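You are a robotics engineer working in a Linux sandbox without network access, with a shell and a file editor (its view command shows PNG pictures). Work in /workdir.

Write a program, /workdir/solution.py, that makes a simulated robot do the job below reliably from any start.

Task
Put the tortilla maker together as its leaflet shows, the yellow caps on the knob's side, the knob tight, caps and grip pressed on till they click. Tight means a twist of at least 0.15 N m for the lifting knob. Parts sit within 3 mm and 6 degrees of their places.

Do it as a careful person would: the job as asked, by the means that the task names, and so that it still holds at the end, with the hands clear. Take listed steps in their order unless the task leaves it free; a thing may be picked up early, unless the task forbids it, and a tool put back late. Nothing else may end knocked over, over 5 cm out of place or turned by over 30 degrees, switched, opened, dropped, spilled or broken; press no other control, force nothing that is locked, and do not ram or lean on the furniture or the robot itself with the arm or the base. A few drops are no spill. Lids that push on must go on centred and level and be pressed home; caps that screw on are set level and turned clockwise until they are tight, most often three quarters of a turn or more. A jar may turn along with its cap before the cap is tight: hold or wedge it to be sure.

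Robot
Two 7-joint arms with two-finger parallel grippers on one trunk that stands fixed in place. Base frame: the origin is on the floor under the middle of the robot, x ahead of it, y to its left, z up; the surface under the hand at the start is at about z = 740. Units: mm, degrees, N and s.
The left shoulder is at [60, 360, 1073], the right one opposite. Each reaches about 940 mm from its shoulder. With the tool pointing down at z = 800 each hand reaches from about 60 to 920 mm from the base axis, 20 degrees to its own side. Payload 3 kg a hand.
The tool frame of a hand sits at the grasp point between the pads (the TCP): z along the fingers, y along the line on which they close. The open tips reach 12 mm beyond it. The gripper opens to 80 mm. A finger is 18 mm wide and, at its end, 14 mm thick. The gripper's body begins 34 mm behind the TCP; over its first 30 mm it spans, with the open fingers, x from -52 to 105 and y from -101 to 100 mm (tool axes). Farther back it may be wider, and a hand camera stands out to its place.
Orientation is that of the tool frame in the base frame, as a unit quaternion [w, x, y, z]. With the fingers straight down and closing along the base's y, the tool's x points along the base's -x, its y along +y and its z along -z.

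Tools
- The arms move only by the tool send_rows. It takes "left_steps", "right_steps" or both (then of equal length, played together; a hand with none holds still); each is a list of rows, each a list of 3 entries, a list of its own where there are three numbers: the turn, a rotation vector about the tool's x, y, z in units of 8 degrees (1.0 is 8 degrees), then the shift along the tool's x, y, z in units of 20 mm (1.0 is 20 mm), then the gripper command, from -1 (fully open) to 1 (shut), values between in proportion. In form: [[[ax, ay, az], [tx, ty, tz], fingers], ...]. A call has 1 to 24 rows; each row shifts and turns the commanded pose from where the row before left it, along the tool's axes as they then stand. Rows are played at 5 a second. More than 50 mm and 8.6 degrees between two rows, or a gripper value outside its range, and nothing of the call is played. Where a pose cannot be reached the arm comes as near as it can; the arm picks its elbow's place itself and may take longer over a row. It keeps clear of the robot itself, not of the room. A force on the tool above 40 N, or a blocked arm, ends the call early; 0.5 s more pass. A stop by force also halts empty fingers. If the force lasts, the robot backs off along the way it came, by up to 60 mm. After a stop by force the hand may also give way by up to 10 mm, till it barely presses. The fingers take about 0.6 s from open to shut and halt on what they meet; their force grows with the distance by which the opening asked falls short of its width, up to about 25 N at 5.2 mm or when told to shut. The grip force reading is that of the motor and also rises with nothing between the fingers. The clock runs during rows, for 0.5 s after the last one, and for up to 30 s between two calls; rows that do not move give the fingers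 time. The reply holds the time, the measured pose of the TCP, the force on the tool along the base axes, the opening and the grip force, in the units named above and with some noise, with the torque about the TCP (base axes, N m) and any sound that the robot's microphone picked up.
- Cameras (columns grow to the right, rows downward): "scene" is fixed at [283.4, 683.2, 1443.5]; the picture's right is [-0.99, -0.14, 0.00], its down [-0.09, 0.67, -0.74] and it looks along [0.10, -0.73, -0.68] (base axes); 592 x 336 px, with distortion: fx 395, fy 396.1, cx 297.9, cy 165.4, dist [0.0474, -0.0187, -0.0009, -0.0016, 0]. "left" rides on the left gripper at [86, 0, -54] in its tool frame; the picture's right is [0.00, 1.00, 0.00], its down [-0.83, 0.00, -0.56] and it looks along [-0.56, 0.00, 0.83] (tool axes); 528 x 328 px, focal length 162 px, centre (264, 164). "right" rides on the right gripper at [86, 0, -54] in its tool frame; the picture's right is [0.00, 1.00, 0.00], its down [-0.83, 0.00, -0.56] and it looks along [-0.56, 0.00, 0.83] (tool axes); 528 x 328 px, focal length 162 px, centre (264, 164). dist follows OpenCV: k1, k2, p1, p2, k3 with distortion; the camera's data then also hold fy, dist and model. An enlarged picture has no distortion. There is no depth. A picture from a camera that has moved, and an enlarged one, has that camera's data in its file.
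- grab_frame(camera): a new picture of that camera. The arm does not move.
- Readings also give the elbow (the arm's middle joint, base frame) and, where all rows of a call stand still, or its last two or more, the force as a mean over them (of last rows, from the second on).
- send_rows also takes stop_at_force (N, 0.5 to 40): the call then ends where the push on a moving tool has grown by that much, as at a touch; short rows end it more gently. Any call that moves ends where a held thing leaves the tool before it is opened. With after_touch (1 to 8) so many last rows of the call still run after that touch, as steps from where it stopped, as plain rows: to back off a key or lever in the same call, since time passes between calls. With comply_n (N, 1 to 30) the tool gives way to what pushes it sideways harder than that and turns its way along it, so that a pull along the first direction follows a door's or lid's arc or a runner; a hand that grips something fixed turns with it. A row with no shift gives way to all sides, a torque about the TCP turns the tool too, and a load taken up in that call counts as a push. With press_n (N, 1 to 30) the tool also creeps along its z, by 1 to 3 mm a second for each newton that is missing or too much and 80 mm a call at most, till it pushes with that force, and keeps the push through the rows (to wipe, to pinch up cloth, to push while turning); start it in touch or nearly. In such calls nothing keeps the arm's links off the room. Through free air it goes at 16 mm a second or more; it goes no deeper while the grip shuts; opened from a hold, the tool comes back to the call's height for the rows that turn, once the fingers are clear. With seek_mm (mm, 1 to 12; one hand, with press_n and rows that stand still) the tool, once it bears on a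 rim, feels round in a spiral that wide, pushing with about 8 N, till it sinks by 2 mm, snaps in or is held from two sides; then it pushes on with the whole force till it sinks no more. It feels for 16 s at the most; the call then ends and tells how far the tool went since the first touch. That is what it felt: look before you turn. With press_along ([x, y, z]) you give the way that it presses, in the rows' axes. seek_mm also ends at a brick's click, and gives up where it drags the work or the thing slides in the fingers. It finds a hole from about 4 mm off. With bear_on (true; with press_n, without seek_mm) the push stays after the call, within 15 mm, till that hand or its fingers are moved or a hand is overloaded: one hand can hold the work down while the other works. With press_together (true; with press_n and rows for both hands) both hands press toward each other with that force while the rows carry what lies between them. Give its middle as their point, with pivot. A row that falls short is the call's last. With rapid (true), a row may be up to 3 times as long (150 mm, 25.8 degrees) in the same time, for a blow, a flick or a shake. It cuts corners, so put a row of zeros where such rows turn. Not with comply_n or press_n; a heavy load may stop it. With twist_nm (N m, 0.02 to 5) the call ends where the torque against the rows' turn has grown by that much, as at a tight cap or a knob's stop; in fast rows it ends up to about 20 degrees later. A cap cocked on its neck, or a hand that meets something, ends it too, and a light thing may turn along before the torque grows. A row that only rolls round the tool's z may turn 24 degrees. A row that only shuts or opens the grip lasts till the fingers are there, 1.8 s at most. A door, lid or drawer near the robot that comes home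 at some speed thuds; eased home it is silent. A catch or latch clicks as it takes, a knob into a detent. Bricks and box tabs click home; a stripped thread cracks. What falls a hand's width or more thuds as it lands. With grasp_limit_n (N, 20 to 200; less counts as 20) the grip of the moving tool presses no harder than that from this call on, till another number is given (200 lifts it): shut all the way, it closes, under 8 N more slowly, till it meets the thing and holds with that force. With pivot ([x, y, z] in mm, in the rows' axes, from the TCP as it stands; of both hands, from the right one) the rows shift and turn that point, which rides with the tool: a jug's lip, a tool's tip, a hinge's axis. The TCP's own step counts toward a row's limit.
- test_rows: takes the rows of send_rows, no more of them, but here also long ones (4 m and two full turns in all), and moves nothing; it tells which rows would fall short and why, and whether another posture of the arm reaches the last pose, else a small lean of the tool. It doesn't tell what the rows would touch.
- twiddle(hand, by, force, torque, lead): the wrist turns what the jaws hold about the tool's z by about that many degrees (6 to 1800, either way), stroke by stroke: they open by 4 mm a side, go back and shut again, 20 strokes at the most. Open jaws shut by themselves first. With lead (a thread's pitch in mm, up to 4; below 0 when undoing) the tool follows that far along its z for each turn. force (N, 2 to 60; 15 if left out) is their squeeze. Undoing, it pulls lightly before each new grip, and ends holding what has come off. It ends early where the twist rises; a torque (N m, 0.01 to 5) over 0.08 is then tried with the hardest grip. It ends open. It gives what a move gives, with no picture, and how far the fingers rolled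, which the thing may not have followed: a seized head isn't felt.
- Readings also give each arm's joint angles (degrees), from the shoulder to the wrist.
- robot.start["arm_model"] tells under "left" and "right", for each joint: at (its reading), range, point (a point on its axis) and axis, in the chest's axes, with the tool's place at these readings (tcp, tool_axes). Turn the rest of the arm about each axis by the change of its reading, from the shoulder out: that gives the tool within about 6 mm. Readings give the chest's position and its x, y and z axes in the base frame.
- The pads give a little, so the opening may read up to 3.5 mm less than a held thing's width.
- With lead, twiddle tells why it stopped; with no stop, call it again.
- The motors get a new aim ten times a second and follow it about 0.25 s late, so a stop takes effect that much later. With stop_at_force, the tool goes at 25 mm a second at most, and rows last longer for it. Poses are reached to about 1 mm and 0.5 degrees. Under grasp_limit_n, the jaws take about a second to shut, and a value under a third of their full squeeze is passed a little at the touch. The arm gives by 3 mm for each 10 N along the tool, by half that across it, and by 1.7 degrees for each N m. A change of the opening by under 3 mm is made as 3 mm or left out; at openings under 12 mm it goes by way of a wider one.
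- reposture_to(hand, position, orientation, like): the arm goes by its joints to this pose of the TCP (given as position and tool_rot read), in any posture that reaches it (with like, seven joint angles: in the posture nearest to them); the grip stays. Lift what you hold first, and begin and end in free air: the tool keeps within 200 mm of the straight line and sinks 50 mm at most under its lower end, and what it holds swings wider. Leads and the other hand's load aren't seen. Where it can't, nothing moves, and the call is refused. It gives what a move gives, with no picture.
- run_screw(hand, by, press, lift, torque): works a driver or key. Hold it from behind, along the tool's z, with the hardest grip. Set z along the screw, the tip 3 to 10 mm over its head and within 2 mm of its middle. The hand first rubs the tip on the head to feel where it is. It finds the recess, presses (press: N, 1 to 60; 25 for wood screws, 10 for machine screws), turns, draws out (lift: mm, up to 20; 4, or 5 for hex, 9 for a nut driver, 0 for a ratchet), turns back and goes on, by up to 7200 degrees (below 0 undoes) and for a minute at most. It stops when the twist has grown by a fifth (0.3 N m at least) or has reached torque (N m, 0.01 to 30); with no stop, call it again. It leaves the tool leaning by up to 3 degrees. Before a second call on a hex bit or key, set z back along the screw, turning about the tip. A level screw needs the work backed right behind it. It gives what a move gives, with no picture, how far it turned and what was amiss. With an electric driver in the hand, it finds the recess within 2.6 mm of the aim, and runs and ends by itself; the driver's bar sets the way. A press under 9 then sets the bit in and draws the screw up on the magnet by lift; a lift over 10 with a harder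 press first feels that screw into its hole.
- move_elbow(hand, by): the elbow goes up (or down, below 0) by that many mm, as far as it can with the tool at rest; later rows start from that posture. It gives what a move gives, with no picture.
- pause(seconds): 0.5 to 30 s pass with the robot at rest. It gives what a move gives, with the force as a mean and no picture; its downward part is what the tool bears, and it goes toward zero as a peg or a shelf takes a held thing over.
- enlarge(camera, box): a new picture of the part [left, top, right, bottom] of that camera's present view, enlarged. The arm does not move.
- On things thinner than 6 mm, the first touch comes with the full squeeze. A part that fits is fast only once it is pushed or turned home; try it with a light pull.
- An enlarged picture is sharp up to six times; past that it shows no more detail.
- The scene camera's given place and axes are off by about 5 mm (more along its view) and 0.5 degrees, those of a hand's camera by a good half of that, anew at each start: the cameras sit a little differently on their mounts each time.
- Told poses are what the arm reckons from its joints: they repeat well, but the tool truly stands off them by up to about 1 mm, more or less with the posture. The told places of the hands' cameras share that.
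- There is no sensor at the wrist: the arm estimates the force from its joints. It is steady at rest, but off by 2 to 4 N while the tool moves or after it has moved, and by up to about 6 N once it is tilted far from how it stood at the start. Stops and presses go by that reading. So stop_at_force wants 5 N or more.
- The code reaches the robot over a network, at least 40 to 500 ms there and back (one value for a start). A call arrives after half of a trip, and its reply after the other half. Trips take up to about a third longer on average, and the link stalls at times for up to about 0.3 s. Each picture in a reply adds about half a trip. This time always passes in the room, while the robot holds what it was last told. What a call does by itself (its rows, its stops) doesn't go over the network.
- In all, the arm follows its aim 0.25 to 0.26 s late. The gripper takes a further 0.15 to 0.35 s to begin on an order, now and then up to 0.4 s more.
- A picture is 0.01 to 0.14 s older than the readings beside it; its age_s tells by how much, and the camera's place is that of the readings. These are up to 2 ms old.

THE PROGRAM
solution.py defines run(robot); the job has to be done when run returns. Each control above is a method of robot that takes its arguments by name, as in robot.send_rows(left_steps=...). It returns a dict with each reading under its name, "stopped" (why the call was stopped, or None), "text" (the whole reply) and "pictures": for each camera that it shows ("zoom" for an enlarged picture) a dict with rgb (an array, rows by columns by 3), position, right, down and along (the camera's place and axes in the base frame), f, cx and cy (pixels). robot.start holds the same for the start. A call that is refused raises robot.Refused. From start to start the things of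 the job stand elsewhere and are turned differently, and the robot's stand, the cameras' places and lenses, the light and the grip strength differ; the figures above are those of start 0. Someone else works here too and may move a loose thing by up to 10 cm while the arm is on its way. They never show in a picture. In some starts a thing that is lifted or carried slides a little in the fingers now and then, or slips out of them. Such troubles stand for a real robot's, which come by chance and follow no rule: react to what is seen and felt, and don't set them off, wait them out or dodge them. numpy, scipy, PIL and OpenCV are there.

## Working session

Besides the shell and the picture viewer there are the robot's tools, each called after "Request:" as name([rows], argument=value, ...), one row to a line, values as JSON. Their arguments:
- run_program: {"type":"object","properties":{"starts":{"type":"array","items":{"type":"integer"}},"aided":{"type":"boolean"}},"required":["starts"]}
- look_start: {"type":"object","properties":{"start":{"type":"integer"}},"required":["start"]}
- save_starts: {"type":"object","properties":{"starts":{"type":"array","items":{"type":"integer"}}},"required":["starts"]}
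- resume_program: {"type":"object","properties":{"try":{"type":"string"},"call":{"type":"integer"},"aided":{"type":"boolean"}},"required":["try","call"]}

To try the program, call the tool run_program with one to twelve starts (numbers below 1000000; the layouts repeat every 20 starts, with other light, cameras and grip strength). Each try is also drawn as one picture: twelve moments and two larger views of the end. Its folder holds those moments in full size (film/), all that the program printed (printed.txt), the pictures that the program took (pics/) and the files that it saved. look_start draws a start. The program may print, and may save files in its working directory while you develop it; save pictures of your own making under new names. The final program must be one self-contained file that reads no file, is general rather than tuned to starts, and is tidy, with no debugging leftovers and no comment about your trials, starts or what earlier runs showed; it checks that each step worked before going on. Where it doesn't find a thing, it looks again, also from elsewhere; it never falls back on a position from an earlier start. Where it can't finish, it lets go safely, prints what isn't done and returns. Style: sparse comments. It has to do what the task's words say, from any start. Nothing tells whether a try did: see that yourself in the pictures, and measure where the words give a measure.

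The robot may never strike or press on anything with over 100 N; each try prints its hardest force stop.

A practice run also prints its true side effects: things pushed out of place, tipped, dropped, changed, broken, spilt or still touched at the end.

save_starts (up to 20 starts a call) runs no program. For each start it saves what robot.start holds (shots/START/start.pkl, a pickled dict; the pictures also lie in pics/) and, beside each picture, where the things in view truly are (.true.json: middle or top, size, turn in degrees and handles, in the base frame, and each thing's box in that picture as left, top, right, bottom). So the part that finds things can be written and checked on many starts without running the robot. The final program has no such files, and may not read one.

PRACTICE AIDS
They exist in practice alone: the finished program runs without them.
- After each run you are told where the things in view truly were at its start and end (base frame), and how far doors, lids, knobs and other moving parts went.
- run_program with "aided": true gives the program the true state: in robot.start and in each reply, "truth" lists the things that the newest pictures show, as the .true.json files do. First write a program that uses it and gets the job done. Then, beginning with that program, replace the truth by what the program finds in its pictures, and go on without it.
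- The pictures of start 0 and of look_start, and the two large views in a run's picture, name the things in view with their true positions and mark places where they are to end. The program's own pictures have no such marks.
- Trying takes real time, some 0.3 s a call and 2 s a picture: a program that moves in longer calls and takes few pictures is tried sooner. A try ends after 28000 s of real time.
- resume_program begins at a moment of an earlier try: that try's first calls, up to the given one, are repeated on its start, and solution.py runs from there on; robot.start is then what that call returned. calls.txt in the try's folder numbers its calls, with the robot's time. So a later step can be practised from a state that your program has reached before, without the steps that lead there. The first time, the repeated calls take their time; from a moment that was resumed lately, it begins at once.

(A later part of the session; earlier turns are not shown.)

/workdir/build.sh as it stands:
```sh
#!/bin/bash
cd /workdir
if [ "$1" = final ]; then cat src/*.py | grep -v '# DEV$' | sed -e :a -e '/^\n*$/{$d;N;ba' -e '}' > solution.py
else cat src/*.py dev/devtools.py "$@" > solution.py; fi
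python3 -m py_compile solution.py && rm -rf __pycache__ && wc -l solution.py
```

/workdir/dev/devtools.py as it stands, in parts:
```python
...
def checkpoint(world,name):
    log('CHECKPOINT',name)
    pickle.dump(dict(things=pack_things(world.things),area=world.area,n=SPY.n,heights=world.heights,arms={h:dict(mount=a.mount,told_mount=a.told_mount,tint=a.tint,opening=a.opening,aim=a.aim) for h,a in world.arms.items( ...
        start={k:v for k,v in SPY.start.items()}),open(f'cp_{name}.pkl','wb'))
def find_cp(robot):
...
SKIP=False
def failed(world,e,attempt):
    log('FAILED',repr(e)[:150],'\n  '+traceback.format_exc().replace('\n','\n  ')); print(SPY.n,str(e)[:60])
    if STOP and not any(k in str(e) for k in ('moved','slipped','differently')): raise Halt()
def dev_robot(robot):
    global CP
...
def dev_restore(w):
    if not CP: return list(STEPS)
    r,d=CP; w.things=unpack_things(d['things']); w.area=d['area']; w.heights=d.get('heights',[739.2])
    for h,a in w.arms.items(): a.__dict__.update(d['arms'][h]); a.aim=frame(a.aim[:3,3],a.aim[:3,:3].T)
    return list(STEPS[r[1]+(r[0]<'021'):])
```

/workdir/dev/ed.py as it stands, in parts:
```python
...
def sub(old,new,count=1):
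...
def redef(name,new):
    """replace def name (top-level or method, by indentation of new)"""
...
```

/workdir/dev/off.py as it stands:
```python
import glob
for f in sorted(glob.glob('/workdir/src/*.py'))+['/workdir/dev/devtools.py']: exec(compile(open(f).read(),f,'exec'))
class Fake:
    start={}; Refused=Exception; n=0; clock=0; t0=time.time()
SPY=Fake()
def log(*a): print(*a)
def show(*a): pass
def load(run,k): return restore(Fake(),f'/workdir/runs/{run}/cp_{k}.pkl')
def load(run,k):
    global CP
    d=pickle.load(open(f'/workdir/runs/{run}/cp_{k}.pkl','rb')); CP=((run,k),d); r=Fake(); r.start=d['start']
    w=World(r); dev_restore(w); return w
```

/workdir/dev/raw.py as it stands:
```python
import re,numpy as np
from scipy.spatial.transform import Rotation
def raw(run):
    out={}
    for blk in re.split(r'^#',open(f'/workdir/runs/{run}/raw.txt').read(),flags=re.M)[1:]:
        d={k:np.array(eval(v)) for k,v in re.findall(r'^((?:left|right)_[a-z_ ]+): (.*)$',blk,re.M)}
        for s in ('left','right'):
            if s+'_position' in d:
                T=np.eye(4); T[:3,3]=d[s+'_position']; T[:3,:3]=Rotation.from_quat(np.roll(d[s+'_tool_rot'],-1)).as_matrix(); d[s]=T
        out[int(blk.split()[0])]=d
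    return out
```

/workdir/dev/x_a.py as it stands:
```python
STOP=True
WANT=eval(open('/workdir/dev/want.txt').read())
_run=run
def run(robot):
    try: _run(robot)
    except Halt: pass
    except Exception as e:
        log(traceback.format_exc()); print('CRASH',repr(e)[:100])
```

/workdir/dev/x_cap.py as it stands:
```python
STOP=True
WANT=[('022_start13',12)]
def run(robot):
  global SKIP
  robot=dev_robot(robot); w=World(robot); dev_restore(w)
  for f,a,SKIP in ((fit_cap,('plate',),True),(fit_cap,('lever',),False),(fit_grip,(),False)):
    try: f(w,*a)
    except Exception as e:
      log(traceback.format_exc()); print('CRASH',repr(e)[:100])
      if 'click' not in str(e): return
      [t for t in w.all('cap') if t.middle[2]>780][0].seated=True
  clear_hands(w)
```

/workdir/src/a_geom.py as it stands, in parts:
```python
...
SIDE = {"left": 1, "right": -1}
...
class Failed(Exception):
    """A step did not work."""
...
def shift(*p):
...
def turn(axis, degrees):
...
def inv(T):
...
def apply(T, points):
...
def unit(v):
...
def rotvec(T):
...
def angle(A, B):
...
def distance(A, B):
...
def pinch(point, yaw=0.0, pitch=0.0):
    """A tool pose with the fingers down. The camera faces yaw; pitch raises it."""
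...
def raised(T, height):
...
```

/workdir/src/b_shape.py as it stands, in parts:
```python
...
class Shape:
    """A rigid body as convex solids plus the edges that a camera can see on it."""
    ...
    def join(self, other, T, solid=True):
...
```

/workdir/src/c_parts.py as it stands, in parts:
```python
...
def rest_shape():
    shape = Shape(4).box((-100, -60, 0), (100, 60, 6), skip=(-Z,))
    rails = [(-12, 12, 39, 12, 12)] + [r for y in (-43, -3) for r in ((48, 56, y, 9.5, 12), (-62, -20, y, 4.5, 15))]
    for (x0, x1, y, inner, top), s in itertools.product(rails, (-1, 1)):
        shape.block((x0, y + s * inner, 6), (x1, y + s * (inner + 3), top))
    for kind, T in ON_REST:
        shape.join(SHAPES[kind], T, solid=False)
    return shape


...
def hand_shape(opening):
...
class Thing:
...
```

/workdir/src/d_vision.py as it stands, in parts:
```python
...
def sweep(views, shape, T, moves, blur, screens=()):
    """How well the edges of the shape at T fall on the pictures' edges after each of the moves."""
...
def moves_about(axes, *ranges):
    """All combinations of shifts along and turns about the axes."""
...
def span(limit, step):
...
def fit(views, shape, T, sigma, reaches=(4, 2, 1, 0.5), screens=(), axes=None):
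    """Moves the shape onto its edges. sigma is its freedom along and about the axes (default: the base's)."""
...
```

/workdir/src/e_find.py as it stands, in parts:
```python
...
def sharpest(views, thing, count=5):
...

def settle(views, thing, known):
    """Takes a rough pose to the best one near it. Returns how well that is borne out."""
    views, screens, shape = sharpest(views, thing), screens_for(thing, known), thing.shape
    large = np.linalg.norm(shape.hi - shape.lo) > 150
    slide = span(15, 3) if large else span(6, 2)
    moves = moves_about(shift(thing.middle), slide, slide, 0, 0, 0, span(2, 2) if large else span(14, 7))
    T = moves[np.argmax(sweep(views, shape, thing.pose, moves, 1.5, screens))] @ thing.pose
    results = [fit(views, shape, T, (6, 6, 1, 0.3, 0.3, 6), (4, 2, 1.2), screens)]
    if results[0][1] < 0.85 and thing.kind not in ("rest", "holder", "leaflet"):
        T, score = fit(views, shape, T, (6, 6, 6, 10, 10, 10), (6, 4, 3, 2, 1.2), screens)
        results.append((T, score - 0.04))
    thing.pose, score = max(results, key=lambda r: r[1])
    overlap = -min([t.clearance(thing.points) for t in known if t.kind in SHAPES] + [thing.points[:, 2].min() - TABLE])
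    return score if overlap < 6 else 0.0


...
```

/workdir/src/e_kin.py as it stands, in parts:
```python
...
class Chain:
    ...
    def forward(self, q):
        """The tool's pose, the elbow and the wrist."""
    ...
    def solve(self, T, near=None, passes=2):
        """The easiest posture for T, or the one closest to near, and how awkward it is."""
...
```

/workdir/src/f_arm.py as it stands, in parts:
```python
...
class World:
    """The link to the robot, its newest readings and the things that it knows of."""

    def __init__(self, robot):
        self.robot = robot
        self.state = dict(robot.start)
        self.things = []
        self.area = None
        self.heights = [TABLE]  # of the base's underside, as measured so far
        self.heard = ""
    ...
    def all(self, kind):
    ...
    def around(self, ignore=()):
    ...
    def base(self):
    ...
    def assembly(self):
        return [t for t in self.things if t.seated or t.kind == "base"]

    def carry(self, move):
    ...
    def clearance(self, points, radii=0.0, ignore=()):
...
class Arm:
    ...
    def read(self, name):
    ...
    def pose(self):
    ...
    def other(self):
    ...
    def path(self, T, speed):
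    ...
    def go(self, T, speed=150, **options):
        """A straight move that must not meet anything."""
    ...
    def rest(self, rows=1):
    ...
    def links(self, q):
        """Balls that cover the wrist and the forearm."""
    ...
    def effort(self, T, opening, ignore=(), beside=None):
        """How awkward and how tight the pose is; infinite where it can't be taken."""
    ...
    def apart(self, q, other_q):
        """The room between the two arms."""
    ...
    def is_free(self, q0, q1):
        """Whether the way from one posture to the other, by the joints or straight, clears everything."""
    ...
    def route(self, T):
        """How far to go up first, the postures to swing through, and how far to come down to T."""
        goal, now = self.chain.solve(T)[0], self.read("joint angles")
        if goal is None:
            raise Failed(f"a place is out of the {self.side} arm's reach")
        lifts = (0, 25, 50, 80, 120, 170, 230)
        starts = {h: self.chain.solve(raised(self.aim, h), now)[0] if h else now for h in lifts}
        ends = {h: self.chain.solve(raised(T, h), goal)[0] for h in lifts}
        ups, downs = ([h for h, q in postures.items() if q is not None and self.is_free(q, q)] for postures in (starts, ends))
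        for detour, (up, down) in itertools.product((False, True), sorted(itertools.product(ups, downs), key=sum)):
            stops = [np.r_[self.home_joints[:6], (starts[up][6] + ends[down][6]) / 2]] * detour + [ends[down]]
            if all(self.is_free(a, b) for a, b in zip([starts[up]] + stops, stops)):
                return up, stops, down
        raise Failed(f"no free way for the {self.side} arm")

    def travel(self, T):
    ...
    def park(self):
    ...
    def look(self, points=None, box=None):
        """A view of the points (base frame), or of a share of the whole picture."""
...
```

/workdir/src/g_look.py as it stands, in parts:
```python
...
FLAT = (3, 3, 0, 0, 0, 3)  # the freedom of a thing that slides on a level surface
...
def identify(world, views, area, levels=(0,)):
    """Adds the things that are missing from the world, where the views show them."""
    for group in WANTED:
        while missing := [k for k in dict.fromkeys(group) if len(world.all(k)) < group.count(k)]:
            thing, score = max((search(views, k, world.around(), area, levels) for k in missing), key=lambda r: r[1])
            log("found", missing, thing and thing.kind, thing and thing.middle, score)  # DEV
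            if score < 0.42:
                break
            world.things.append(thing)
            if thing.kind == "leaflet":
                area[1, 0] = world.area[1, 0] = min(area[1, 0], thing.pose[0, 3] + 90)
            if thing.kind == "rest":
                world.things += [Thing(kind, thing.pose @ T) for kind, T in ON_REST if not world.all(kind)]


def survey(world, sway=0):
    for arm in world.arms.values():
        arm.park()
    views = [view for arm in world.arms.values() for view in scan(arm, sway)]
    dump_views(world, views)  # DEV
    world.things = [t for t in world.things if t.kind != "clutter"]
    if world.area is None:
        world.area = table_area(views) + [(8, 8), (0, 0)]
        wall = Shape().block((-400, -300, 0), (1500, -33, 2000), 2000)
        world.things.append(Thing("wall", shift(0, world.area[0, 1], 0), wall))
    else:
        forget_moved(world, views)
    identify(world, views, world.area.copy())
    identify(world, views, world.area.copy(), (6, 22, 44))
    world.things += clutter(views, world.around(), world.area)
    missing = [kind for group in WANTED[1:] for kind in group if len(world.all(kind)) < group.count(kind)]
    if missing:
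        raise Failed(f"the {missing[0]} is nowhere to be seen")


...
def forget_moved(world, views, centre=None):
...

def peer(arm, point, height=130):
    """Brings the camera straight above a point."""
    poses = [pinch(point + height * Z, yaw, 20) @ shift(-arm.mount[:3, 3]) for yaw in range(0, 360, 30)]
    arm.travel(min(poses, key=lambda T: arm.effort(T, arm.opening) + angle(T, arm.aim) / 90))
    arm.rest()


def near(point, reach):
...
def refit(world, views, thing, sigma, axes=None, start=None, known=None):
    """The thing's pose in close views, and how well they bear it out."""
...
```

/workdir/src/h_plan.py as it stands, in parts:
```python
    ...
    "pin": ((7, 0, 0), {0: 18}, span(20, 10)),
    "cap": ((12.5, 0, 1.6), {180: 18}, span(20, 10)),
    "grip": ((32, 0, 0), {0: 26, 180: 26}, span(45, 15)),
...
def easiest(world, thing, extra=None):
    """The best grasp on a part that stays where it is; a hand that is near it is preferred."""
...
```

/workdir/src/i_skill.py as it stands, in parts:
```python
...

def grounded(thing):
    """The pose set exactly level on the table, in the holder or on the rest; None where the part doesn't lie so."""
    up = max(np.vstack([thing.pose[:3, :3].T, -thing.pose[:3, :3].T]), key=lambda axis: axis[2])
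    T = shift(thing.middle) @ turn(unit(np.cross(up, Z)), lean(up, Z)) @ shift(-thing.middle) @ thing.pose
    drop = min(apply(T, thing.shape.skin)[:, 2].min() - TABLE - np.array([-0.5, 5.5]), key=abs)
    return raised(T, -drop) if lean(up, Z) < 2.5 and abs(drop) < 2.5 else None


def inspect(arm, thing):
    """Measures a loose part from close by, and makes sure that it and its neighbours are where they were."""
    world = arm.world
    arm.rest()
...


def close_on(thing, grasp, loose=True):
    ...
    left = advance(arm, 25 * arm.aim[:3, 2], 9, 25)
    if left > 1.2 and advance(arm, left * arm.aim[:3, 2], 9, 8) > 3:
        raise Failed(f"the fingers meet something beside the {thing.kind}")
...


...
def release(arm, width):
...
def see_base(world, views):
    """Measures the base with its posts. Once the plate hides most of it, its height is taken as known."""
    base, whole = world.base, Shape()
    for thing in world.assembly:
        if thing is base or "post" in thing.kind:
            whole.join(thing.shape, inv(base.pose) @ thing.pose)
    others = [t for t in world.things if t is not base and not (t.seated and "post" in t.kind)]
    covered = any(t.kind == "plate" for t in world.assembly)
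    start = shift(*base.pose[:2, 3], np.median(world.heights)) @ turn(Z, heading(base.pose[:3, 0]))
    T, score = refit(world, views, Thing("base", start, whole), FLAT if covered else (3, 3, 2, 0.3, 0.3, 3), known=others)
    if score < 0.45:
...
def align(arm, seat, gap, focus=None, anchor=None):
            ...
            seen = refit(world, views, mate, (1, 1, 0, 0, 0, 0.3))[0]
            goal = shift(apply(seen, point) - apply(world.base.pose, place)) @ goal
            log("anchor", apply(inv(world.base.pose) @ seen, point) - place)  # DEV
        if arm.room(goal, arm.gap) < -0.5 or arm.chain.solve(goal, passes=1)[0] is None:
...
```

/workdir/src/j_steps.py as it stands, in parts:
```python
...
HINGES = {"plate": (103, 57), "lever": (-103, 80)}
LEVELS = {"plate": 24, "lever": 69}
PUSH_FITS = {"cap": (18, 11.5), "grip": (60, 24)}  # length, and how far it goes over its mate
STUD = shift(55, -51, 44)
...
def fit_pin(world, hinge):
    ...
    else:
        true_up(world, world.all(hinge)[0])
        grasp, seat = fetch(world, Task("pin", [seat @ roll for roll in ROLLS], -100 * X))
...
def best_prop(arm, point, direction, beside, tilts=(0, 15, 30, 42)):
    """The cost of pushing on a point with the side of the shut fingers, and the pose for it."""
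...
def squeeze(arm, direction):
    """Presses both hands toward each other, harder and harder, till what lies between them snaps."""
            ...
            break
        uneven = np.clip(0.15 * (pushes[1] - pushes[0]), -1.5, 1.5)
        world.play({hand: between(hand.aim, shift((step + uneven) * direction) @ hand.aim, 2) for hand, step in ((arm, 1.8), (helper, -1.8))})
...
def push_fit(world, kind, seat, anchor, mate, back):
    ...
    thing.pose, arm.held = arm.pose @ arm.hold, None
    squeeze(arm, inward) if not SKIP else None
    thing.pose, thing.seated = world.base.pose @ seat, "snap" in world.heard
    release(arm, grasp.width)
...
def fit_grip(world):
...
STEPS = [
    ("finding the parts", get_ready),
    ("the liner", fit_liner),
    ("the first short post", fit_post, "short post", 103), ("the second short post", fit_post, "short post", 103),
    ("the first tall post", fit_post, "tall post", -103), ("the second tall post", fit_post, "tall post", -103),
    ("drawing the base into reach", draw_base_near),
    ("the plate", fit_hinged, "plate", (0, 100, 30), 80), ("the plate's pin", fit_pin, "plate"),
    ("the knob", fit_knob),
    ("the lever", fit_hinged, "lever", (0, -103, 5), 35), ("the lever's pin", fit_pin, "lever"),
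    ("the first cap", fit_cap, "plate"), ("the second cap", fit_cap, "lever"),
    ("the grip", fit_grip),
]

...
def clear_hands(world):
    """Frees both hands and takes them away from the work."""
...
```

View /workdir/view/m.png

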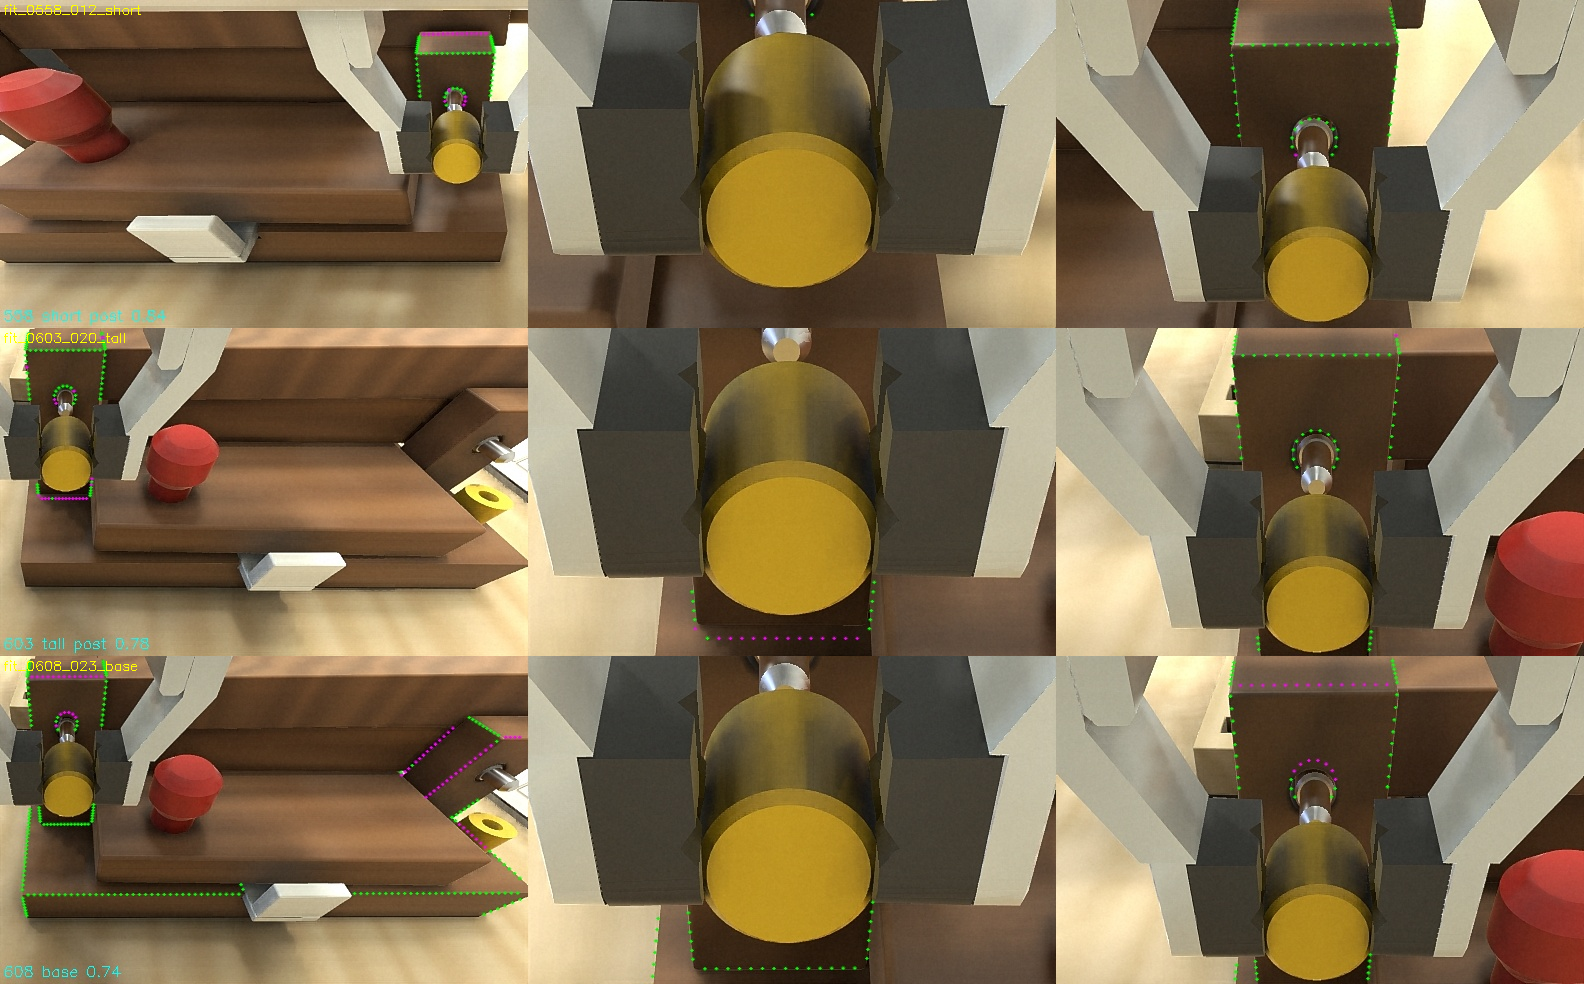

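```bash
cd /workdir/dev && python3 - <<'E'
from ed import *
sub('''            goal = shift(apply(seen, point) - apply(world.base.pose, place)) @ goal
''','''            error = apply(inv(world.base.pose) @ seen, point) - place
            goal = shift(world.base.pose[:3, :3] @ (error - error @ unit(gap) * unit(gap))) @ goal
''')
sub("    squeeze(arm, inward) if not SKIP else None\n","    squeeze(arm, inward)\n")
sub('''        uneven = np.clip''','''        if SKIP and arm.gap > 5 and pushes.min() > 6: break  # DEV
        uneven = np.clip''')
E
cd ..; ./build.sh dev/x_cap.py
```

```text
2029 solution.py
```

Request:
resume_program(try="019_start13", call=530)

```text
start 13: the program ran to its end; ended at 795 s after 110 calls; force stops 0; side effects: tortilla grip is still touched; picture: runs/029_start13/film.png
truly, at the start (base frame, mm): tortilla maker base middle [570.0, -109.0, 752.0], turned -86.0 degrees; press liner middle [672.0, -357.0, 751.0], turned -173.0 degrees; short press post middle [396.0, -201.0, 773.0], turned 90.0 degrees; short press post middle [363.0, 20.0, 773.0], turned 53.0 degrees; tall press post middle [370.0, 88.0, 785.0], turned 15.0 degrees; tall press post middle [454.0, 257.0, 785.0], turned 114.0 degrees; pressing plate middle [643.0, 108.0, 762.0], turned -90.0 degrees; press lever middle [635.0, 269.0, 751.0], turned -102.0 degrees; hinge pin middle [420.0, -311.0, 755.0], turned 4.0 degrees; hinge pin middle [460.0, -308.0, 755.0], turned 4.0 degrees; lifting knob middle [472.0, -515.0, 754.0], turned 169.0 degrees; pin cap middle [425.0, -401.0, 755.0], turned 4.0 degrees; pin cap middle [465.0, -399.0, 755.0], turned 4.0 degrees; lever grip middle [503.0, -344.0, 759.0], turned 4.0 degrees; post holder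 middle [430.0, 97.0, 750.0], turned -90.0 degrees; pin rest middle [464.0, -347.0, 747.0], turned -86.0 degrees
truly, at the end (base frame, mm): tortilla maker base middle [570.0, -109.0, 752.0], turned -86.0 degrees; short press post middle [674.0, -129.0, 781.0], turned 93.0 degrees; short press post middle [670.0, -76.0, 781.0], turned -86.0 degrees; tall press post middle [468.0, -142.0, 793.0], turned -86.0 degrees; tall press post middle [465.0, -90.0, 793.0], turned 94.0 degrees; pressing plate middle [584.0, -108.0, 786.0], turned -87.0 degrees; press lever middle [585.0, -110.0, 820.0], turned -86.0 degrees; hinge pin middle [672.0, -100.0, 797.0], turned 2.0 degrees; hinge pin middle [467.0, -114.0, 820.0], turned -175.0 degrees; pin cap middle [675.0, -148.0, 797.0], turned 1.0 degrees; lever grip middle [768.0, -96.0, 820.0], turned 94.0 degrees; tortilla maker leaflet middle [874.0, -38.0, 873.0], turned -86.0 degrees; red tape gun middle [555.0, 467.0, 769.0], turned 5.0 degrees; post holder middle [430.0, 97.0, 750.0], turned -90.0 degrees; pin rest middle [466.0, -347.0, 747.0], turned -86.0 degrees; brown carton right bottom flap middle [430.0, 650.0, 744.0], turned to -0.0 degrees (shut 90.0, open 0.0)
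truly, parts that move: brown carton right bottom flap turns from 90 (shut) to 0 (open) degrees: -0 at the start, -0 to -0 on the way, -0 at the end; brown carton right wall turns from 90 (shut) to 0 (open) degrees: 2 at the start, 2 to 2 on the way, 2 at the end
CRASH Failed('no free way for the left arm')
```

```bash
cd /workdir/runs/029_start13 && cut -c1-130 log.txt | grep -v -E "^    |^$|anchor"
```

```text
[530 0s r6] take cap right [ 424.79 -400.89  753.65] 8.09 [-180.    0.    0.]
[538 652s r19] advance [  0.  -0. -25.] moved [  0.2   0.4 -25.9] left -0.90 [ 0.3 -0.3  1.3] False
[539 653s r21] closed 17.00 38.9 [0.5 0.  1.5]
[549 669s r45] advance [  0.83 -12.97   0.06] moved [  0.6 -12.5  -1. ] left 0.49 [-0.6  2.  -0.8] False
[553 670s r51] align cap daim [-0.41  8.12 -0.81] 0.36 hold [-12.71  -0.06   9.2 ] base [ 569.83 -109.08  739.2 ] [ -0.     0.   -
[558 673s r62] align cap daim [0.03 0.5  0.03] 0.03 hold [-12.75  -0.06   9.22] base [ 569.87 -108.6   739.2 ] [  0.     0.   -86.
[561 678s r81] advance [-0.76 11.98 -0.06] moved [-0.9 13.   0.5] left -1.03 [-0.5  0.  -0.8] False
[561 678s r81] squeeze [-0.04  1.22] 0.00 [-0.5  0.  -0.8]
[562 680s r85] squeeze [2.84 5.17] 0.20 [-0.9 -2.9 -0.3]
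[563 680s r89] squeeze [7.23 7.67] 0.25 [-2.5 -7.4  1.3]
[571 692s r126] advance [-0.83 12.97 -0.06] moved [-0.5 11.6 -0.2] left 1.39 [ 0.1 -2.5  1.7] False
[571 692s r126] squeeze [2.51 2.24] 0.00 [ 0.1 -2.5  1.7]
[572 693s r130] squeeze [5.58 6.35] -0.17 [-0.2 -5.6  1.3]
[573 694s r133] squeeze [ 9.74 10.11] 0.18 [-0.7 -9.8  1.8]
[574 695s r137] squeeze [12.03 12.56] 0.20 [ -0.8 -12.1   2.1]
[575 696s r141] squeeze [17.09 16.78] 0.43 [ -1.4 -17.2   3.1]
[576 697s r145] squeeze [19.61 18.51] 0.53 [ -1.1 -19.7   3.2]
[577 698s r148]   > send_rows heard: snap
[577 698s r148] squeeze [21.08 21.22] 1.45 [  0.1 -21.1   3.1]
[585 709s r167] take cap right [ 464.72 -398.55  753.46] 8.38 [-180.    0.    0.]
[592 720s r174] advance [  0.  -0. -25.] moved [ -0.5   0.8 -24.5] left 0.50 [-0.1  1.9  1.1] False
[593 721s r175] closed 16.90 38.5 [-0.1  2.1  1.5]
[600 732s r188] advance [  0.88 -12.97   0.  ] moved [  0.8 -13.    0.4] left -0.02 [ 0.4  0.1 -1.1] False
[604 733s r193] align cap daim [-0.73  8.55 -0.17] 0.00 hold [-12.6   -0.05  10.24] base [ 570.07 -108.58  739.2 ] [  0.     0.   
[609 736s r203] align cap daim [-0.02 -0.11  0.04] 0.01 hold [-12.65  -0.05  10.28] base [ 569.96 -108.66  739.2 ] [  0.    -0.   
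[612 742s r219] advance [-0.81 11.97 -0.  ] moved [-1.2 12.6  0.2] left -0.65 [-1.7  0.1  1.2] False
[612 742s r219] squeeze [-0.22  0.25] 0.00 [-1.7  0.1  1.2]
[613 743s r222] squeeze [1.69 3.43] 0.36 [-1.5 -1.8  1.6]
[614 744s r226] squeeze [7.7  7.96] 0.89 [ 0.3 -7.7  1.2]
[615 745s r229] squeeze [11.73 11.7 ] 1.07 [  0.9 -11.7   0.7]
[616 746s r232]   > send_rows heard: snap
[616 746s r232] squeeze [15.21 15.88] 2.00 [  0.7 -15.2   3.3]
[625 758s r266] take grip right [ 503.46 -341.49  757.39] 8.05 [  0. 180.   0.]
[632 782s r281]   > send_rows stopped in row 5 (right hand): the force on the tool changed by as much as was asked;  now lies on t
[632 782s r281] advance [  0.  -0. -25.] moved [ -0.5   0.2 -23.5] left 1.50 [-1.3 -0.8  2. ] True
[633 783s r282] advance [-0.   0.  -1.5] moved [ 0.1  0.  -0.2] left 1.30 [-3.4 -1.1  7.2] False
[634 784s r284] closed 25.00 39.1 [-2.5 -0.7  7.4]
[640 794s r302] Traceback (most recent call last):
  File "solution.py", line 2024, in run
  File "solution.py", line 1843, in fit_grip
  File "solution.py", line 1805, in push_fit
  File "solution.py", line 1759, in prop
  File "solution.py", line 1006, in travel
  File "solution.py", line 1003, in route
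<run_path>.Failed: no free way for the left arm
```

```bash
cd /workdir/dev && python3 - <<'E'
from ed import *
sub("""        start={k:v for k,v in SPY.start.items()}),open""","""        state={k:v for k,v in world.state.items() if k not in ('pictures','truth')},held={h:(world.things.index(a.held),a.hold,a.entry) for h,a in world.arms.items() if a.held in world.things},
        start={k:v for k,v in SPY.start.items()}),open""")
sub("""print(SPY.n,str(e)[:60])
""","""print(SPY.n,str(e)[:60])
    checkpoint(world,f'f{SPY.n}')
""")
sub('''"cap": ((12.5, 0, 1.6), {180: 18}''','''"cap": ((12.5, 0, 0.6), {180: 16.5}''')
sub("(48, 56, y, 9.5, 12)","(48, 56, y, 9.5, 10.5)")
sub("if left > 1.2 and advance","if left > 2.5 and advance")
E
cat >> off.py <<'E'
_load=load
def load(run,k):
    w=_load(run,k) if not isinstance(k,str) else None
    if w is None:
        global CP
        d=pickle.load(open(f'/workdir/runs/{run}/cp_{k}.pkl','rb')); CP=((run,0),d); r=Fake(); r.start=d['start']; w=World(r); dev_restore(w)
    d=CP[1]; w.state.update(d.get('state',{}))
    for h,(i,hold,e) in d.get('held',{}).items(): a=w.arms[h]; a.held,a.hold,a.entry=w.things[i],hold,e
    return w
def why(arm,q0,q1):
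    w=arm.world; worst={}
    for q in np.linspace(q0,q1,30):
        T=arm.chain.forward(q)[0]
        for t in w.around():
            for n,c in (('hand',t.clearance(apply(T,hand_shape(round(arm.gap)).skin))),('links',t.clearance(*arm.links(q))),('held',t.clearance(apply(T@arm.hold,arm.held.shape.skin)) if arm.held else 99)):
                if c<14: worst[n,t.kind]=round(min(c,worst.get((n,t.kind),99)))
        c=arm.apart(q,arm.other.read('joint angles'))
        if c<14: worst['arm']=round(min(c,worst.get('arm',99)))
    return worst
E
cd ..; python3 - <<'E'
exec(open('dev/off.py').read())
import sys; sys.path.insert(0,'dev')
from raw import raw
w=load('022_start13',12); L,R=w.arms.values()
w.state.update(raw('029_start13')[640]); L.aim=L.pose; R.aim=R.pose
lever=w.all('lever')[0]; inward=-w.base.pose[:3,1]
c,T=best_prop(L, apply(lever.pose,(0,-118,11)), -inward, R.read('joint angles')); print(c,T,R.read('joint angles'),R.chain.forward(R.read('joint angles'))[1:])
T=shift(12*inward)@T; now=L.read('joint angles'); print(now)
for h in (0,25,50,80,120,170):
    q=L.chain.solve(raised(T,h))[0]; print(h,q,q is not None and (why(L,q,q),why(L,now,q)))
E
```

```text
3.726395604106184 [[  -0.96   -0.06    0.26  440.58]
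 [  -0.06    1.      0.02 -117.99]
 [  -0.26    0.     -0.97  827.11]
 [   0.      0.      0.      1.  ]] [12.8 53.6  4.9 75.6 26.2 48.8 -5.5] (array([ 354.05, -285.89, 1194.15]), array([ 687.7 , -179.22, 1016.42]))
[ -2.2 -38.2   0.6 158.9   0.1  59.2  -1.7]
0 [ 59.97  29.14  -6.84 120.09 -22.93  24.6   78.25] ({('hand', 'lever'): 12, ('hand', 'tall post'): 12}, {'arm': 9, ('hand', 'lever'): 1, ('hand', 'tall post'): -2, ('hand', 'pin'): 9})
25 [ 59.49  25.93  -6.12 120.64 -22.26  27.22  77.1 ] ({('hand', 'lever'): 13, ('hand', 'tall post'): 12}, {'arm': -6, ('hand', 'tall post'): 12, ('hand', 'lever'): 13})
50 [ 59.09  22.88  -5.48 120.92 -21.46  29.95  75.9 ] ({}, {'arm': -7})
80 [ 58.58  19.44  -4.67 120.87 -20.52  33.37  74.5 ] ({'arm': 1}, {'arm': -6})
120 [ 57.88  15.27  -3.57 120.19 -19.27  38.12  72.7 ] ({'arm': -26}, {'arm': -26})
170 [ 57.14  10.81  -2.35 118.31 -17.76  44.32  70.55] ({'arm': -39}, {'arm': -39})
```

```bash
cd /workdir/dev && python3 - <<'E'
from ed import *
sub('''        for detour, (up, down) in itertools.product((False, True), sorted(itertools.product(ups, downs), key=sum)):
            stops = [np.r_[self.home_joints[:6], (starts[up][6] + ends[down][6]) / 2]] * detour + [ends[down]]
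            if all(self.is_free(a, b) for a, b in zip([starts[up]] + stops, stops)):
                return up, stops, down
''','''        aside = lambda q: self.chain.solve(shift(-30, 150 * SIDE[self.side], 0) @ self.chain.forward(q)[0], q)[0]
        detours = (lambda a, b: [], lambda a, b: [np.r_[self.home_joints[:6], (a[6] + b[6]) / 2]],
                   lambda a, b: [aside(b)], lambda a, b: [aside(a)])
        for detour, (up, down) in itertools.product(detours, sorted(itertools.product(ups, downs), key=sum)):
            stops = detour(starts[up], ends[down]) + [ends[down]]
            if stops[0] is not None and all(self.is_free(a, b) for a, b in zip([starts[up]] + stops, stops)):
                return up, stops, down
''')
E
cd ..; python3 - <<'E'
exec(open('dev/off.py').read())
import sys; sys.path.insert(0,'dev')
from raw import raw
w=load('022_start13',12); L,R=w.arms.values()
w.state.update(raw('029_start13')[640]); L.aim=L.pose; R.aim=R.pose
lever=w.all('lever')[0]; inward=-w.base.pose[:3,1]
c,T=best_prop(L, apply(lever.pose,(0,-118,11)), -inward, R.read('joint angles'))
t0=time.time(); print(L.route(shift(12*inward)@T),time.time()-t0)
E
cat > dev/x_cap.py <<'E'
STOP=True
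WANT=[('022_start13',12)]
def run(robot):
  robot=dev_robot(robot); w=World(robot); dev_restore(w)
  for a in w.arms.values(): a.aim=a.pose; a.opening=round(a.gap)
  for c,(y,z) in zip(w.all('cap'),HINGES.values()): c.pose=w.base.pose@shift(37.5,y,z); c.seated=True
  try: fit_grip(w); clear_hands(w)
  except Exception as e:
      log(traceback.format_exc()); print('CRASH',repr(e)[:100])
E
./build.sh dev/x_cap.py
```

```text
(0, [array([ 54.82,   5.99, -11.27, 147.62, -31.73,  18.89,  76.8 ]), array([ 59.41,  22.89,  -5.8 , 120.93, -21.24,  29.91,  75.75])], 50) 3.767427682876587
2031 solution.py
```

Request:
resume_program(try="029_start13", call=625)

```text
start 13: the program ran to its end; ended at 784 s after 8 calls; force stops 0; side effects: tortilla rest is still touched; picture: runs/030_start13/film.png
truly, at the start (base frame, mm): tortilla maker base middle [570.0, -109.0, 752.0], turned -86.0 degrees; press liner middle [672.0, -357.0, 751.0], turned -173.0 degrees; short press post middle [396.0, -201.0, 773.0], turned 90.0 degrees; short press post middle [363.0, 20.0, 773.0], turned 53.0 degrees; tall press post middle [370.0, 88.0, 785.0], turned 15.0 degrees; tall press post middle [454.0, 257.0, 785.0], turned 114.0 degrees; pressing plate middle [643.0, 108.0, 762.0], turned -90.0 degrees; press lever middle [635.0, 269.0, 751.0], turned -102.0 degrees; hinge pin middle [420.0, -311.0, 755.0], turned 4.0 degrees; hinge pin middle [460.0, -308.0, 755.0], turned 4.0 degrees; lifting knob middle [472.0, -515.0, 754.0], turned 169.0 degrees; pin cap middle [425.0, -401.0, 755.0], turned 4.0 degrees; pin cap middle [465.0, -399.0, 755.0], turned 4.0 degrees; lever grip middle [503.0, -344.0, 759.0], turned 4.0 degrees; post holder middle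 [430.0, 97.0, 750.0], turned -90.0 degrees; pin rest middle [464.0, -347.0, 747.0], turned -86.0 degrees
truly, at the end (base frame, mm): tortilla maker base middle [570.0, -109.0, 752.0], turned -86.0 degrees; short press post middle [670.0, -76.0, 781.0], turned -86.0 degrees; tall press post middle [468.0, -142.0, 793.0], turned -86.0 degrees; tall press post middle [465.0, -90.0, 793.0], turned 94.0 degrees; pressing plate middle [584.0, -108.0, 786.0], turned -87.0 degrees; press lever middle [585.0, -110.0, 820.0], turned -86.0 degrees; hinge pin middle [672.0, -100.0, 797.0], turned 2.0 degrees; hinge pin middle [467.0, -114.0, 820.0], turned -175.0 degrees; lever grip middle [504.0, -344.0, 759.0], turned 4.0 degrees; pin rest middle [464.0, -347.0, 747.0], turned -86.0 degrees; red tape gun middle [555.0, 467.0, 769.0], turned 5.0 degrees; post holder middle [430.0, 97.0, 750.0], turned -90.0 degrees; brown carton right bottom flap middle [430.0, 650.0, 744.0], turned to -0.0 degrees (shut 90.0, open 0.0); brown carton right wall middle [515.0, 650.0, 744.0], turned to 2.0 degrees (shut 90.0, open 0.0); brown carton back bottom flap middle [426.0, 685.0, 751.0], turned to 0.0 degrees (shut 90.0, open 0.0); brown carton back wall middle [515.0, 685.0, 751.0], turned to 178.0 degrees (shut 90.0, open 0.0)
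truly, parts that move: brown carton right bottom flap turns from 90 (shut) to 0 (open) degrees: -0 at the start, -0 to -0 on the way, -0 at the end; brown carton right wall turns from 90 (shut) to 0 (open) degrees: 2 at the start, 2 to 2 on the way, 2 at the end; brown carton back bottom flap turns from 90 (shut) to 0 (open) degrees: 0 at the start, 0 to 0 on the way, 0 at the end; brown carton back wall turns from 90 (shut) to 0 (open) degrees: 178 at the start, 178 to 178 on the way, 178 at the end
CRASH Failed('the fingers meet something beside the grip')
```

```bash
cd /workdir/runs/030_start13 && cut -c1-130 log.txt | grep -v -E "^    |^$"
```

```text
[530 0s r14] take grip right [ 503.46 -341.49  757.39] 7.60 [  -0. -165.   -0.]
[537 782s r29]   > send_rows stopped in row 5 (right hand): the force on the tool changed by as much as was asked;  now lies on th
[537 782s r29] advance [ -0.45   6.45 -24.15] moved [ -0.2   5.  -20.2] left 4.19 [-1.4 -2.   2.3] True
[538 784s r31]   > send_rows stopped in row 3 (right hand): the force on the tool changed by as much as was asked;  now lies on th
[538 784s r31] advance [-0.08  1.09 -4.05] moved [0.3 0.1 0. ] left 4.17 [-1.6 -2.1  3.2] True
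[538 784s r31] Traceback (most recent call last):
  File "solution.py", line 2029, in run
  File "solution.py", line 1846, in fit_grip
  File "solution.py", line 1806, in push_fit
  File "solution.py", line 1506, in fetch
  File "solution.py", line 1393, in take
  File "solution.py", line 1384, in close_on
<run_path>.Failed: the fingers meet something beside the grip
```

```bash
cd /workdir/runs/029_start13 && ls fit_06[23]*; python3 ../../dev/mont.py m 2 0 $(ls fit_06[23]*grip.jpg | sed -n '1p;3p') $(ls fit_059*cap.jpg | sed -n '1p;3p')
```

```text
fit_0625_026_base.jpg
fit_0630_027_grip.jpg
fit_0630_028_grip.jpg
fit_0637_029_grip.jpg
```

View /workdir/view/m.png

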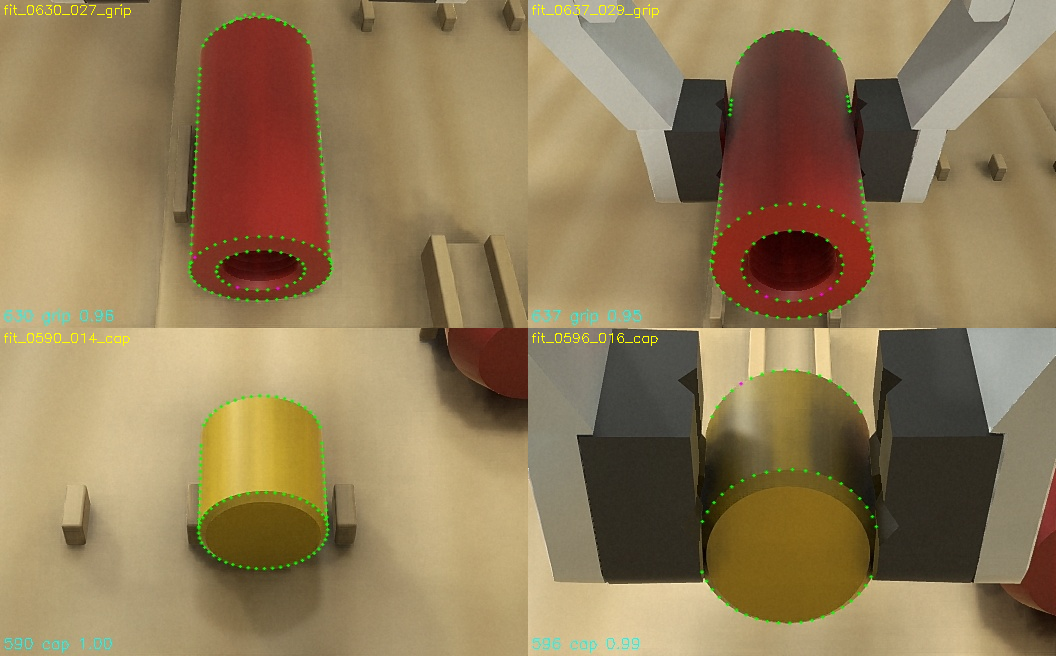

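```bash
cd /workdir/dev && python3 - <<'E'
from ed import *
import re
s=open('/workdir/src/i_skill.py').read()
g=s[s.index('def grounded'):s.index('def inspect')]
open('/workdir/src/i_skill.py','w').write(s.replace(g,''))
sub('def settle(views',g.replace('on the table, in the holder or on the rest','on the table or on the rest').replace('the part','the thing')+'def settle(views')
sub("(-12, 12, 39, 12, 12)","(-15, 15, 39, 14, 14)")
sub('''            world.things.append(thing)
            if thing.kind == "leaflet":''','''            world.things.append(thing)
            if (level := grounded(thing)) is not None:
                thing.pose = level
            if thing.kind == "leaflet":''')
E
cd ..; sed -i 's/^  try: fit_grip/  for t in w.loose("grip")+w.all("rest"): t.pose=grounded(t)\n  try: fit_grip/' dev/x_cap.py; ./build.sh dev/x_cap.py
```

```text
2034 solution.py
```

Request:
resume_program(try="029_start13", call=625)

```text
start 13: the program ran to its end; ended at 828 s after 48 calls; force stops 0; side effects: none; picture: runs/031_start13/film.png
truly, at the start (base frame, mm): tortilla maker base middle [570.0, -109.0, 752.0], turned -86.0 degrees; press liner middle [672.0, -357.0, 751.0], turned -173.0 degrees; short press post middle [396.0, -201.0, 773.0], turned 90.0 degrees; short press post middle [363.0, 20.0, 773.0], turned 53.0 degrees; tall press post middle [370.0, 88.0, 785.0], turned 15.0 degrees; tall press post middle [454.0, 257.0, 785.0], turned 114.0 degrees; pressing plate middle [643.0, 108.0, 762.0], turned -90.0 degrees; press lever middle [635.0, 269.0, 751.0], turned -102.0 degrees; hinge pin middle [420.0, -311.0, 755.0], turned 4.0 degrees; hinge pin middle [460.0, -308.0, 755.0], turned 4.0 degrees; lifting knob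 middle [472.0, -515.0, 754.0], turned 169.0 degrees; pin cap middle [425.0, -401.0, 755.0], turned 4.0 degrees; pin cap middle [465.0, -399.0, 755.0], turned 4.0 degrees; lever grip middle [503.0, -344.0, 759.0], turned 4.0 degrees; post holder middle [430.0, 97.0, 750.0], turned -90.0 degrees; pin rest middle [464.0, -347.0, 747.0], turned -86.0 degrees
truly, at the end (base frame, mm): tortilla maker base middle [570.0, -109.0, 752.0], turned -86.0 degrees; press liner middle [570.0, -123.0, 771.0], turned -86.0 degrees; short press post middle [674.0, -129.0, 781.0], turned 94.0 degrees; short press post middle [671.0, -77.0, 781.0], turned -86.0 degrees; tall press post middle [469.0, -142.0, 793.0], turned -87.0 degrees; tall press post middle [465.0, -90.0, 793.0], turned 93.0 degrees; pressing plate middle [584.0, -108.0, 786.0], turned -87.0 degrees; press lever middle [586.0, -110.0, 820.0], turned -87.0 degrees; hinge pin middle [672.0, -100.0, 797.0], turned 2.0 degrees; hinge pin middle [467.0, -113.0, 820.0], turned -176.0 degrees; lifting knob middle [521.0, -166.0, 798.0], turned -60.0 degrees; pin cap middle [675.0, -149.0, 797.0], turned 2.0 degrees; pin cap middle [470.0, -162.0, 820.0], turned 3.0 degrees; lever grip middle [726.0, -102.0, 820.0], turned 93.0 degrees; pin rest middle [464.0, -347.0, 747.0], turned -86.0 degrees; red tape gun middle [555.0, 467.0, 769.0], turned 5.0 degrees
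```

```bash
cd /workdir/runs/031_start13 && cut -c1-130 log.txt | grep -v -E "^    |^$"
```

```text
[530 0s r2] take grip right [ 503.46 -341.49  758.5 ] 9.72 [  0. 180.   0.]
[537 770s r11] advance [  0.  -0. -25.] moved [  0.7   0.1 -25.3] left -0.30 [0.3 0.4 1.9] False
[538 771s r12] closed 25.10 39.4 [0.2 0.2 2. ]
[548 792s r44] advance [12.97  0.83 -0.01] moved [13.1  0.9 -0.4] left -0.13 [-0.4 -0.5  0.6] False
[552 793s r50] anchor [2.18 0.11 0.  ]
[552 793s r50] align grip daim [-7.62 -2.58 -0.26] 0.25 hold [32.09 -0.07  8.62] base [ 569.99 -109.38  739.2 ] [ -0.     0.   -86
[557 796s r59] anchor [2.25 0.79 0.  ]
[557 796s r59] align grip daim [0.16 0.25 0.02] 0.37 hold [32.12 -0.06  8.61] base [ 570.15 -109.41  739.2 ] [  0.    -0.   -86.04
[560 803s r78] advance [-24.45  -1.56   0.02] moved [-23.9  -1.6  -0.6] left 0.55 [ 0.3 -2.1  0.2] False
[560 803s r78] squeeze [ 0.17 -0.17] 0.00 [ 0.3 -2.1  0.2]
[561 804s r82] squeeze [4.07 2.84] 1.54 [ 4.1 -0.3  0.9]
[562 805s r87] squeeze [7.28 7.14] 1.91 [7.3 0.  0.3]
[563 806s r91] squeeze [12.21 11.73] 1.99 [12.2  0.6 -0.1]
[564 807s r94] squeeze [15.76 16.06] 2.18 [15.7  1.5  0.5]
[565 808s r99]   > send_rows heard: snap
[565 808s r99] squeeze [18.44 18.43] 3.24 [18.3  2.8 -0.3]
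```

```bash
cd /workdir/dev && python3 - <<'E'
from ed import *
redef('nudge','''
def nudge(arm, move):
    """A very small level move, repeated till the readings show it."""
    goal = move @ arm.pose
    for _ in range(5):
        way, twist = (goal - arm.pose)[:3, 3] * (1, 1, 0), rotvec(goal @ inv(arm.pose))[2]
        way[np.abs(way) < 0.3] = 0
        if not way.any() and abs(twist) < 0.2:
            break
        arm.go(shift(arm.aim[:3, 3] + 0.7 * way) @ turn(Z, 0.8 * twist) @ shift(-arm.aim[:3, 3]) @ arm.aim, 15, stop_at_force=10)
''')
redef('true_up','''
def true_up(world, kind):
    """Sets the plate or the lever straight, with its hole in line with those of the posts."""
    thing, (y, z), seat = world.all(kind)[0], HINGES[kind], shift(LEVELS[kind] * Z)
    grasp = easiest(world, thing)
    arm, marks = grasp.arm, np.array([(0, y, 0), FAR_ENDS[kind]])
    arm.other.park()
    for rounds_left in range(4, -1, -1):
        end = apply(world.base.pose, (0, y + 15 * np.sign(y), z + 15))
        peer(arm, end, world.base.middle)
        views = [arm.look(world.base.points), arm.look(near(end, 42))]
        see_base(world, views)
        start = world.base.pose @ seat @ shift((inv(world.base.pose) @ thing.pose)[:3, 3] * (1, 1, 0))
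        thing.pose, score = refit(world, views, thing, FLAT, start=start)
        at_hinge, at_end = apply(inv(world.base.pose @ seat) @ thing.pose, marks) - marks
        log("true_up", thing.kind, score, at_hinge, at_end)  # DEV
        if abs(at_hinge[1]) < 0.5 and np.linalg.norm(at_end) < 1.2 or not rounds_left:
            break
        close_on(thing, grasp, loose=False)
        nudge(arm, world.base.pose @ seat @ inv(thing.pose))
        release(arm, grasp.width)
        thing.pose = world.base.pose @ seat
    if score < 0.4 or np.linalg.norm([at_hinge, at_end], axis=1).max() > 2.8:
        raise Failed(f"the {kind} does not lie straight")
''')
sub("true_up(world, world.all(hinge)[0])","true_up(world, hinge)")
sub('''PUSH_FITS = ''','''FAR_ENDS = {"plate": (55, -51, 0), "lever": (0, 155, 0)}
PUSH_FITS = ''')
sub('''    ("the knob", fit_knob),
''','''    ("the knob", fit_knob), ("straightening the plate", true_up, "plate"),
''')
sub('''    ("the grip", fit_grip),
''','''    ("the grip", fit_grip), ("straightening the lever", true_up, "lever"),
''')
redef('peer','''
def peer(arm, point, also):
    """Brings the camera straight above a point, if it can without the fingers hiding another one."""
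    poses = [pinch(point + 130 * Z, yaw, 20) @ shift(-arm.mount[:3, 3]) for yaw in range(0, 360, 30)]
    hiding = lambda T: max(0, -T[:2, 0] @ unit((also - point)[:2]) - 0.5)
    arm.travel(min(poses, key=lambda T: arm.effort(T, arm.opening) + angle(T, arm.aim) / 90 + 6 * hiding(T)))
    arm.rest()
''')
sub('''        forget_moved(world, views)
    identify''','''        forget_moved(world, views)
        follow_base(world, views)
    identify''')
sub('''def peer(arm''','''def joined(things):
    """One shape for things that move together, in the frame of the first."""
    whole = Shape()
    for thing in things:
        whole.join(thing.shape, inv(things[0].pose) @ thing.pose)
    return Thing(things[0].kind, things[0].pose, whole)


def follow_base(world, views):
    """Finds the base again, with all that is fitted to it, wherever it has been shifted."""
    whole = joined(world.assembly)
    views, sigma = sharpest(views, whole, 8), (8, 8, 0, 0, 0, 8)
    T, score = fit(views, whole.shape, whole.pose, sigma, (6, 3, 1.5))
    if score < 0.6:
        moves = moves_about(shift(whole.middle), span(112, 8), span(112, 8), 0, 0, 0, span(44, 4))
        for move in moves[np.argsort(-sweep(views, whole.shape, whole.pose, moves, 4))[:8]]:
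            T, score = max((T, score), fit(views, whole.shape, move @ whole.pose, sigma, (8, 5, 3, 1.5)), key=lambda r: r[1])
    log("follow_base", score, distance(T, whole.pose), angle(T, whole.pose))  # DEV
    if score < 0.35:
        raise Failed("the base is nowhere to be seen")
    world.carry(T @ inv(whole.pose))


def peer(arm''')
sub('''        return [t for t in self.things if t.seated or t.kind == "base"]''','''        return [self.base] + [t for t in self.things if t.seated]''')
sub('''    base, whole = world.base, Shape()
    for thing in world.assembly:
        if thing is base or "post" in thing.kind:
            whole.join(thing.shape, inv(base.pose) @ thing.pose)
    others = [t for t in world.things if t is not base and not (t.seated and "post" in t.kind)]
''','''    base, firm = world.base, [t for t in world.assembly if t.kind in ("base", "short post", "tall post")]
    others = [t for t in world.things if t not in firm]
''')
sub('''refit(world, views, Thing("base", start, whole), FLAT if covered else (3, 3, 2, 0.3, 0.3, 3), known=others)''','''refit(world, views, joined(firm), FLAT if covered else (3, 3, 2, 0.3, 0.3, 3), start=start, known=others)''')
sub('''    else:
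        forget_moved(world, views)
        follow_base''','''    elif world.all("base"):
        forget_moved(world, views)
        follow_base''')
sub("list(STEPS[r[1]+(r[0]<'021'):])","list(STEPS[r[1]:])")
E
cd ..; echo '[]' > dev/want.txt; ./build.sh dev/x_a.py
```

```text
2059 solution.py
```

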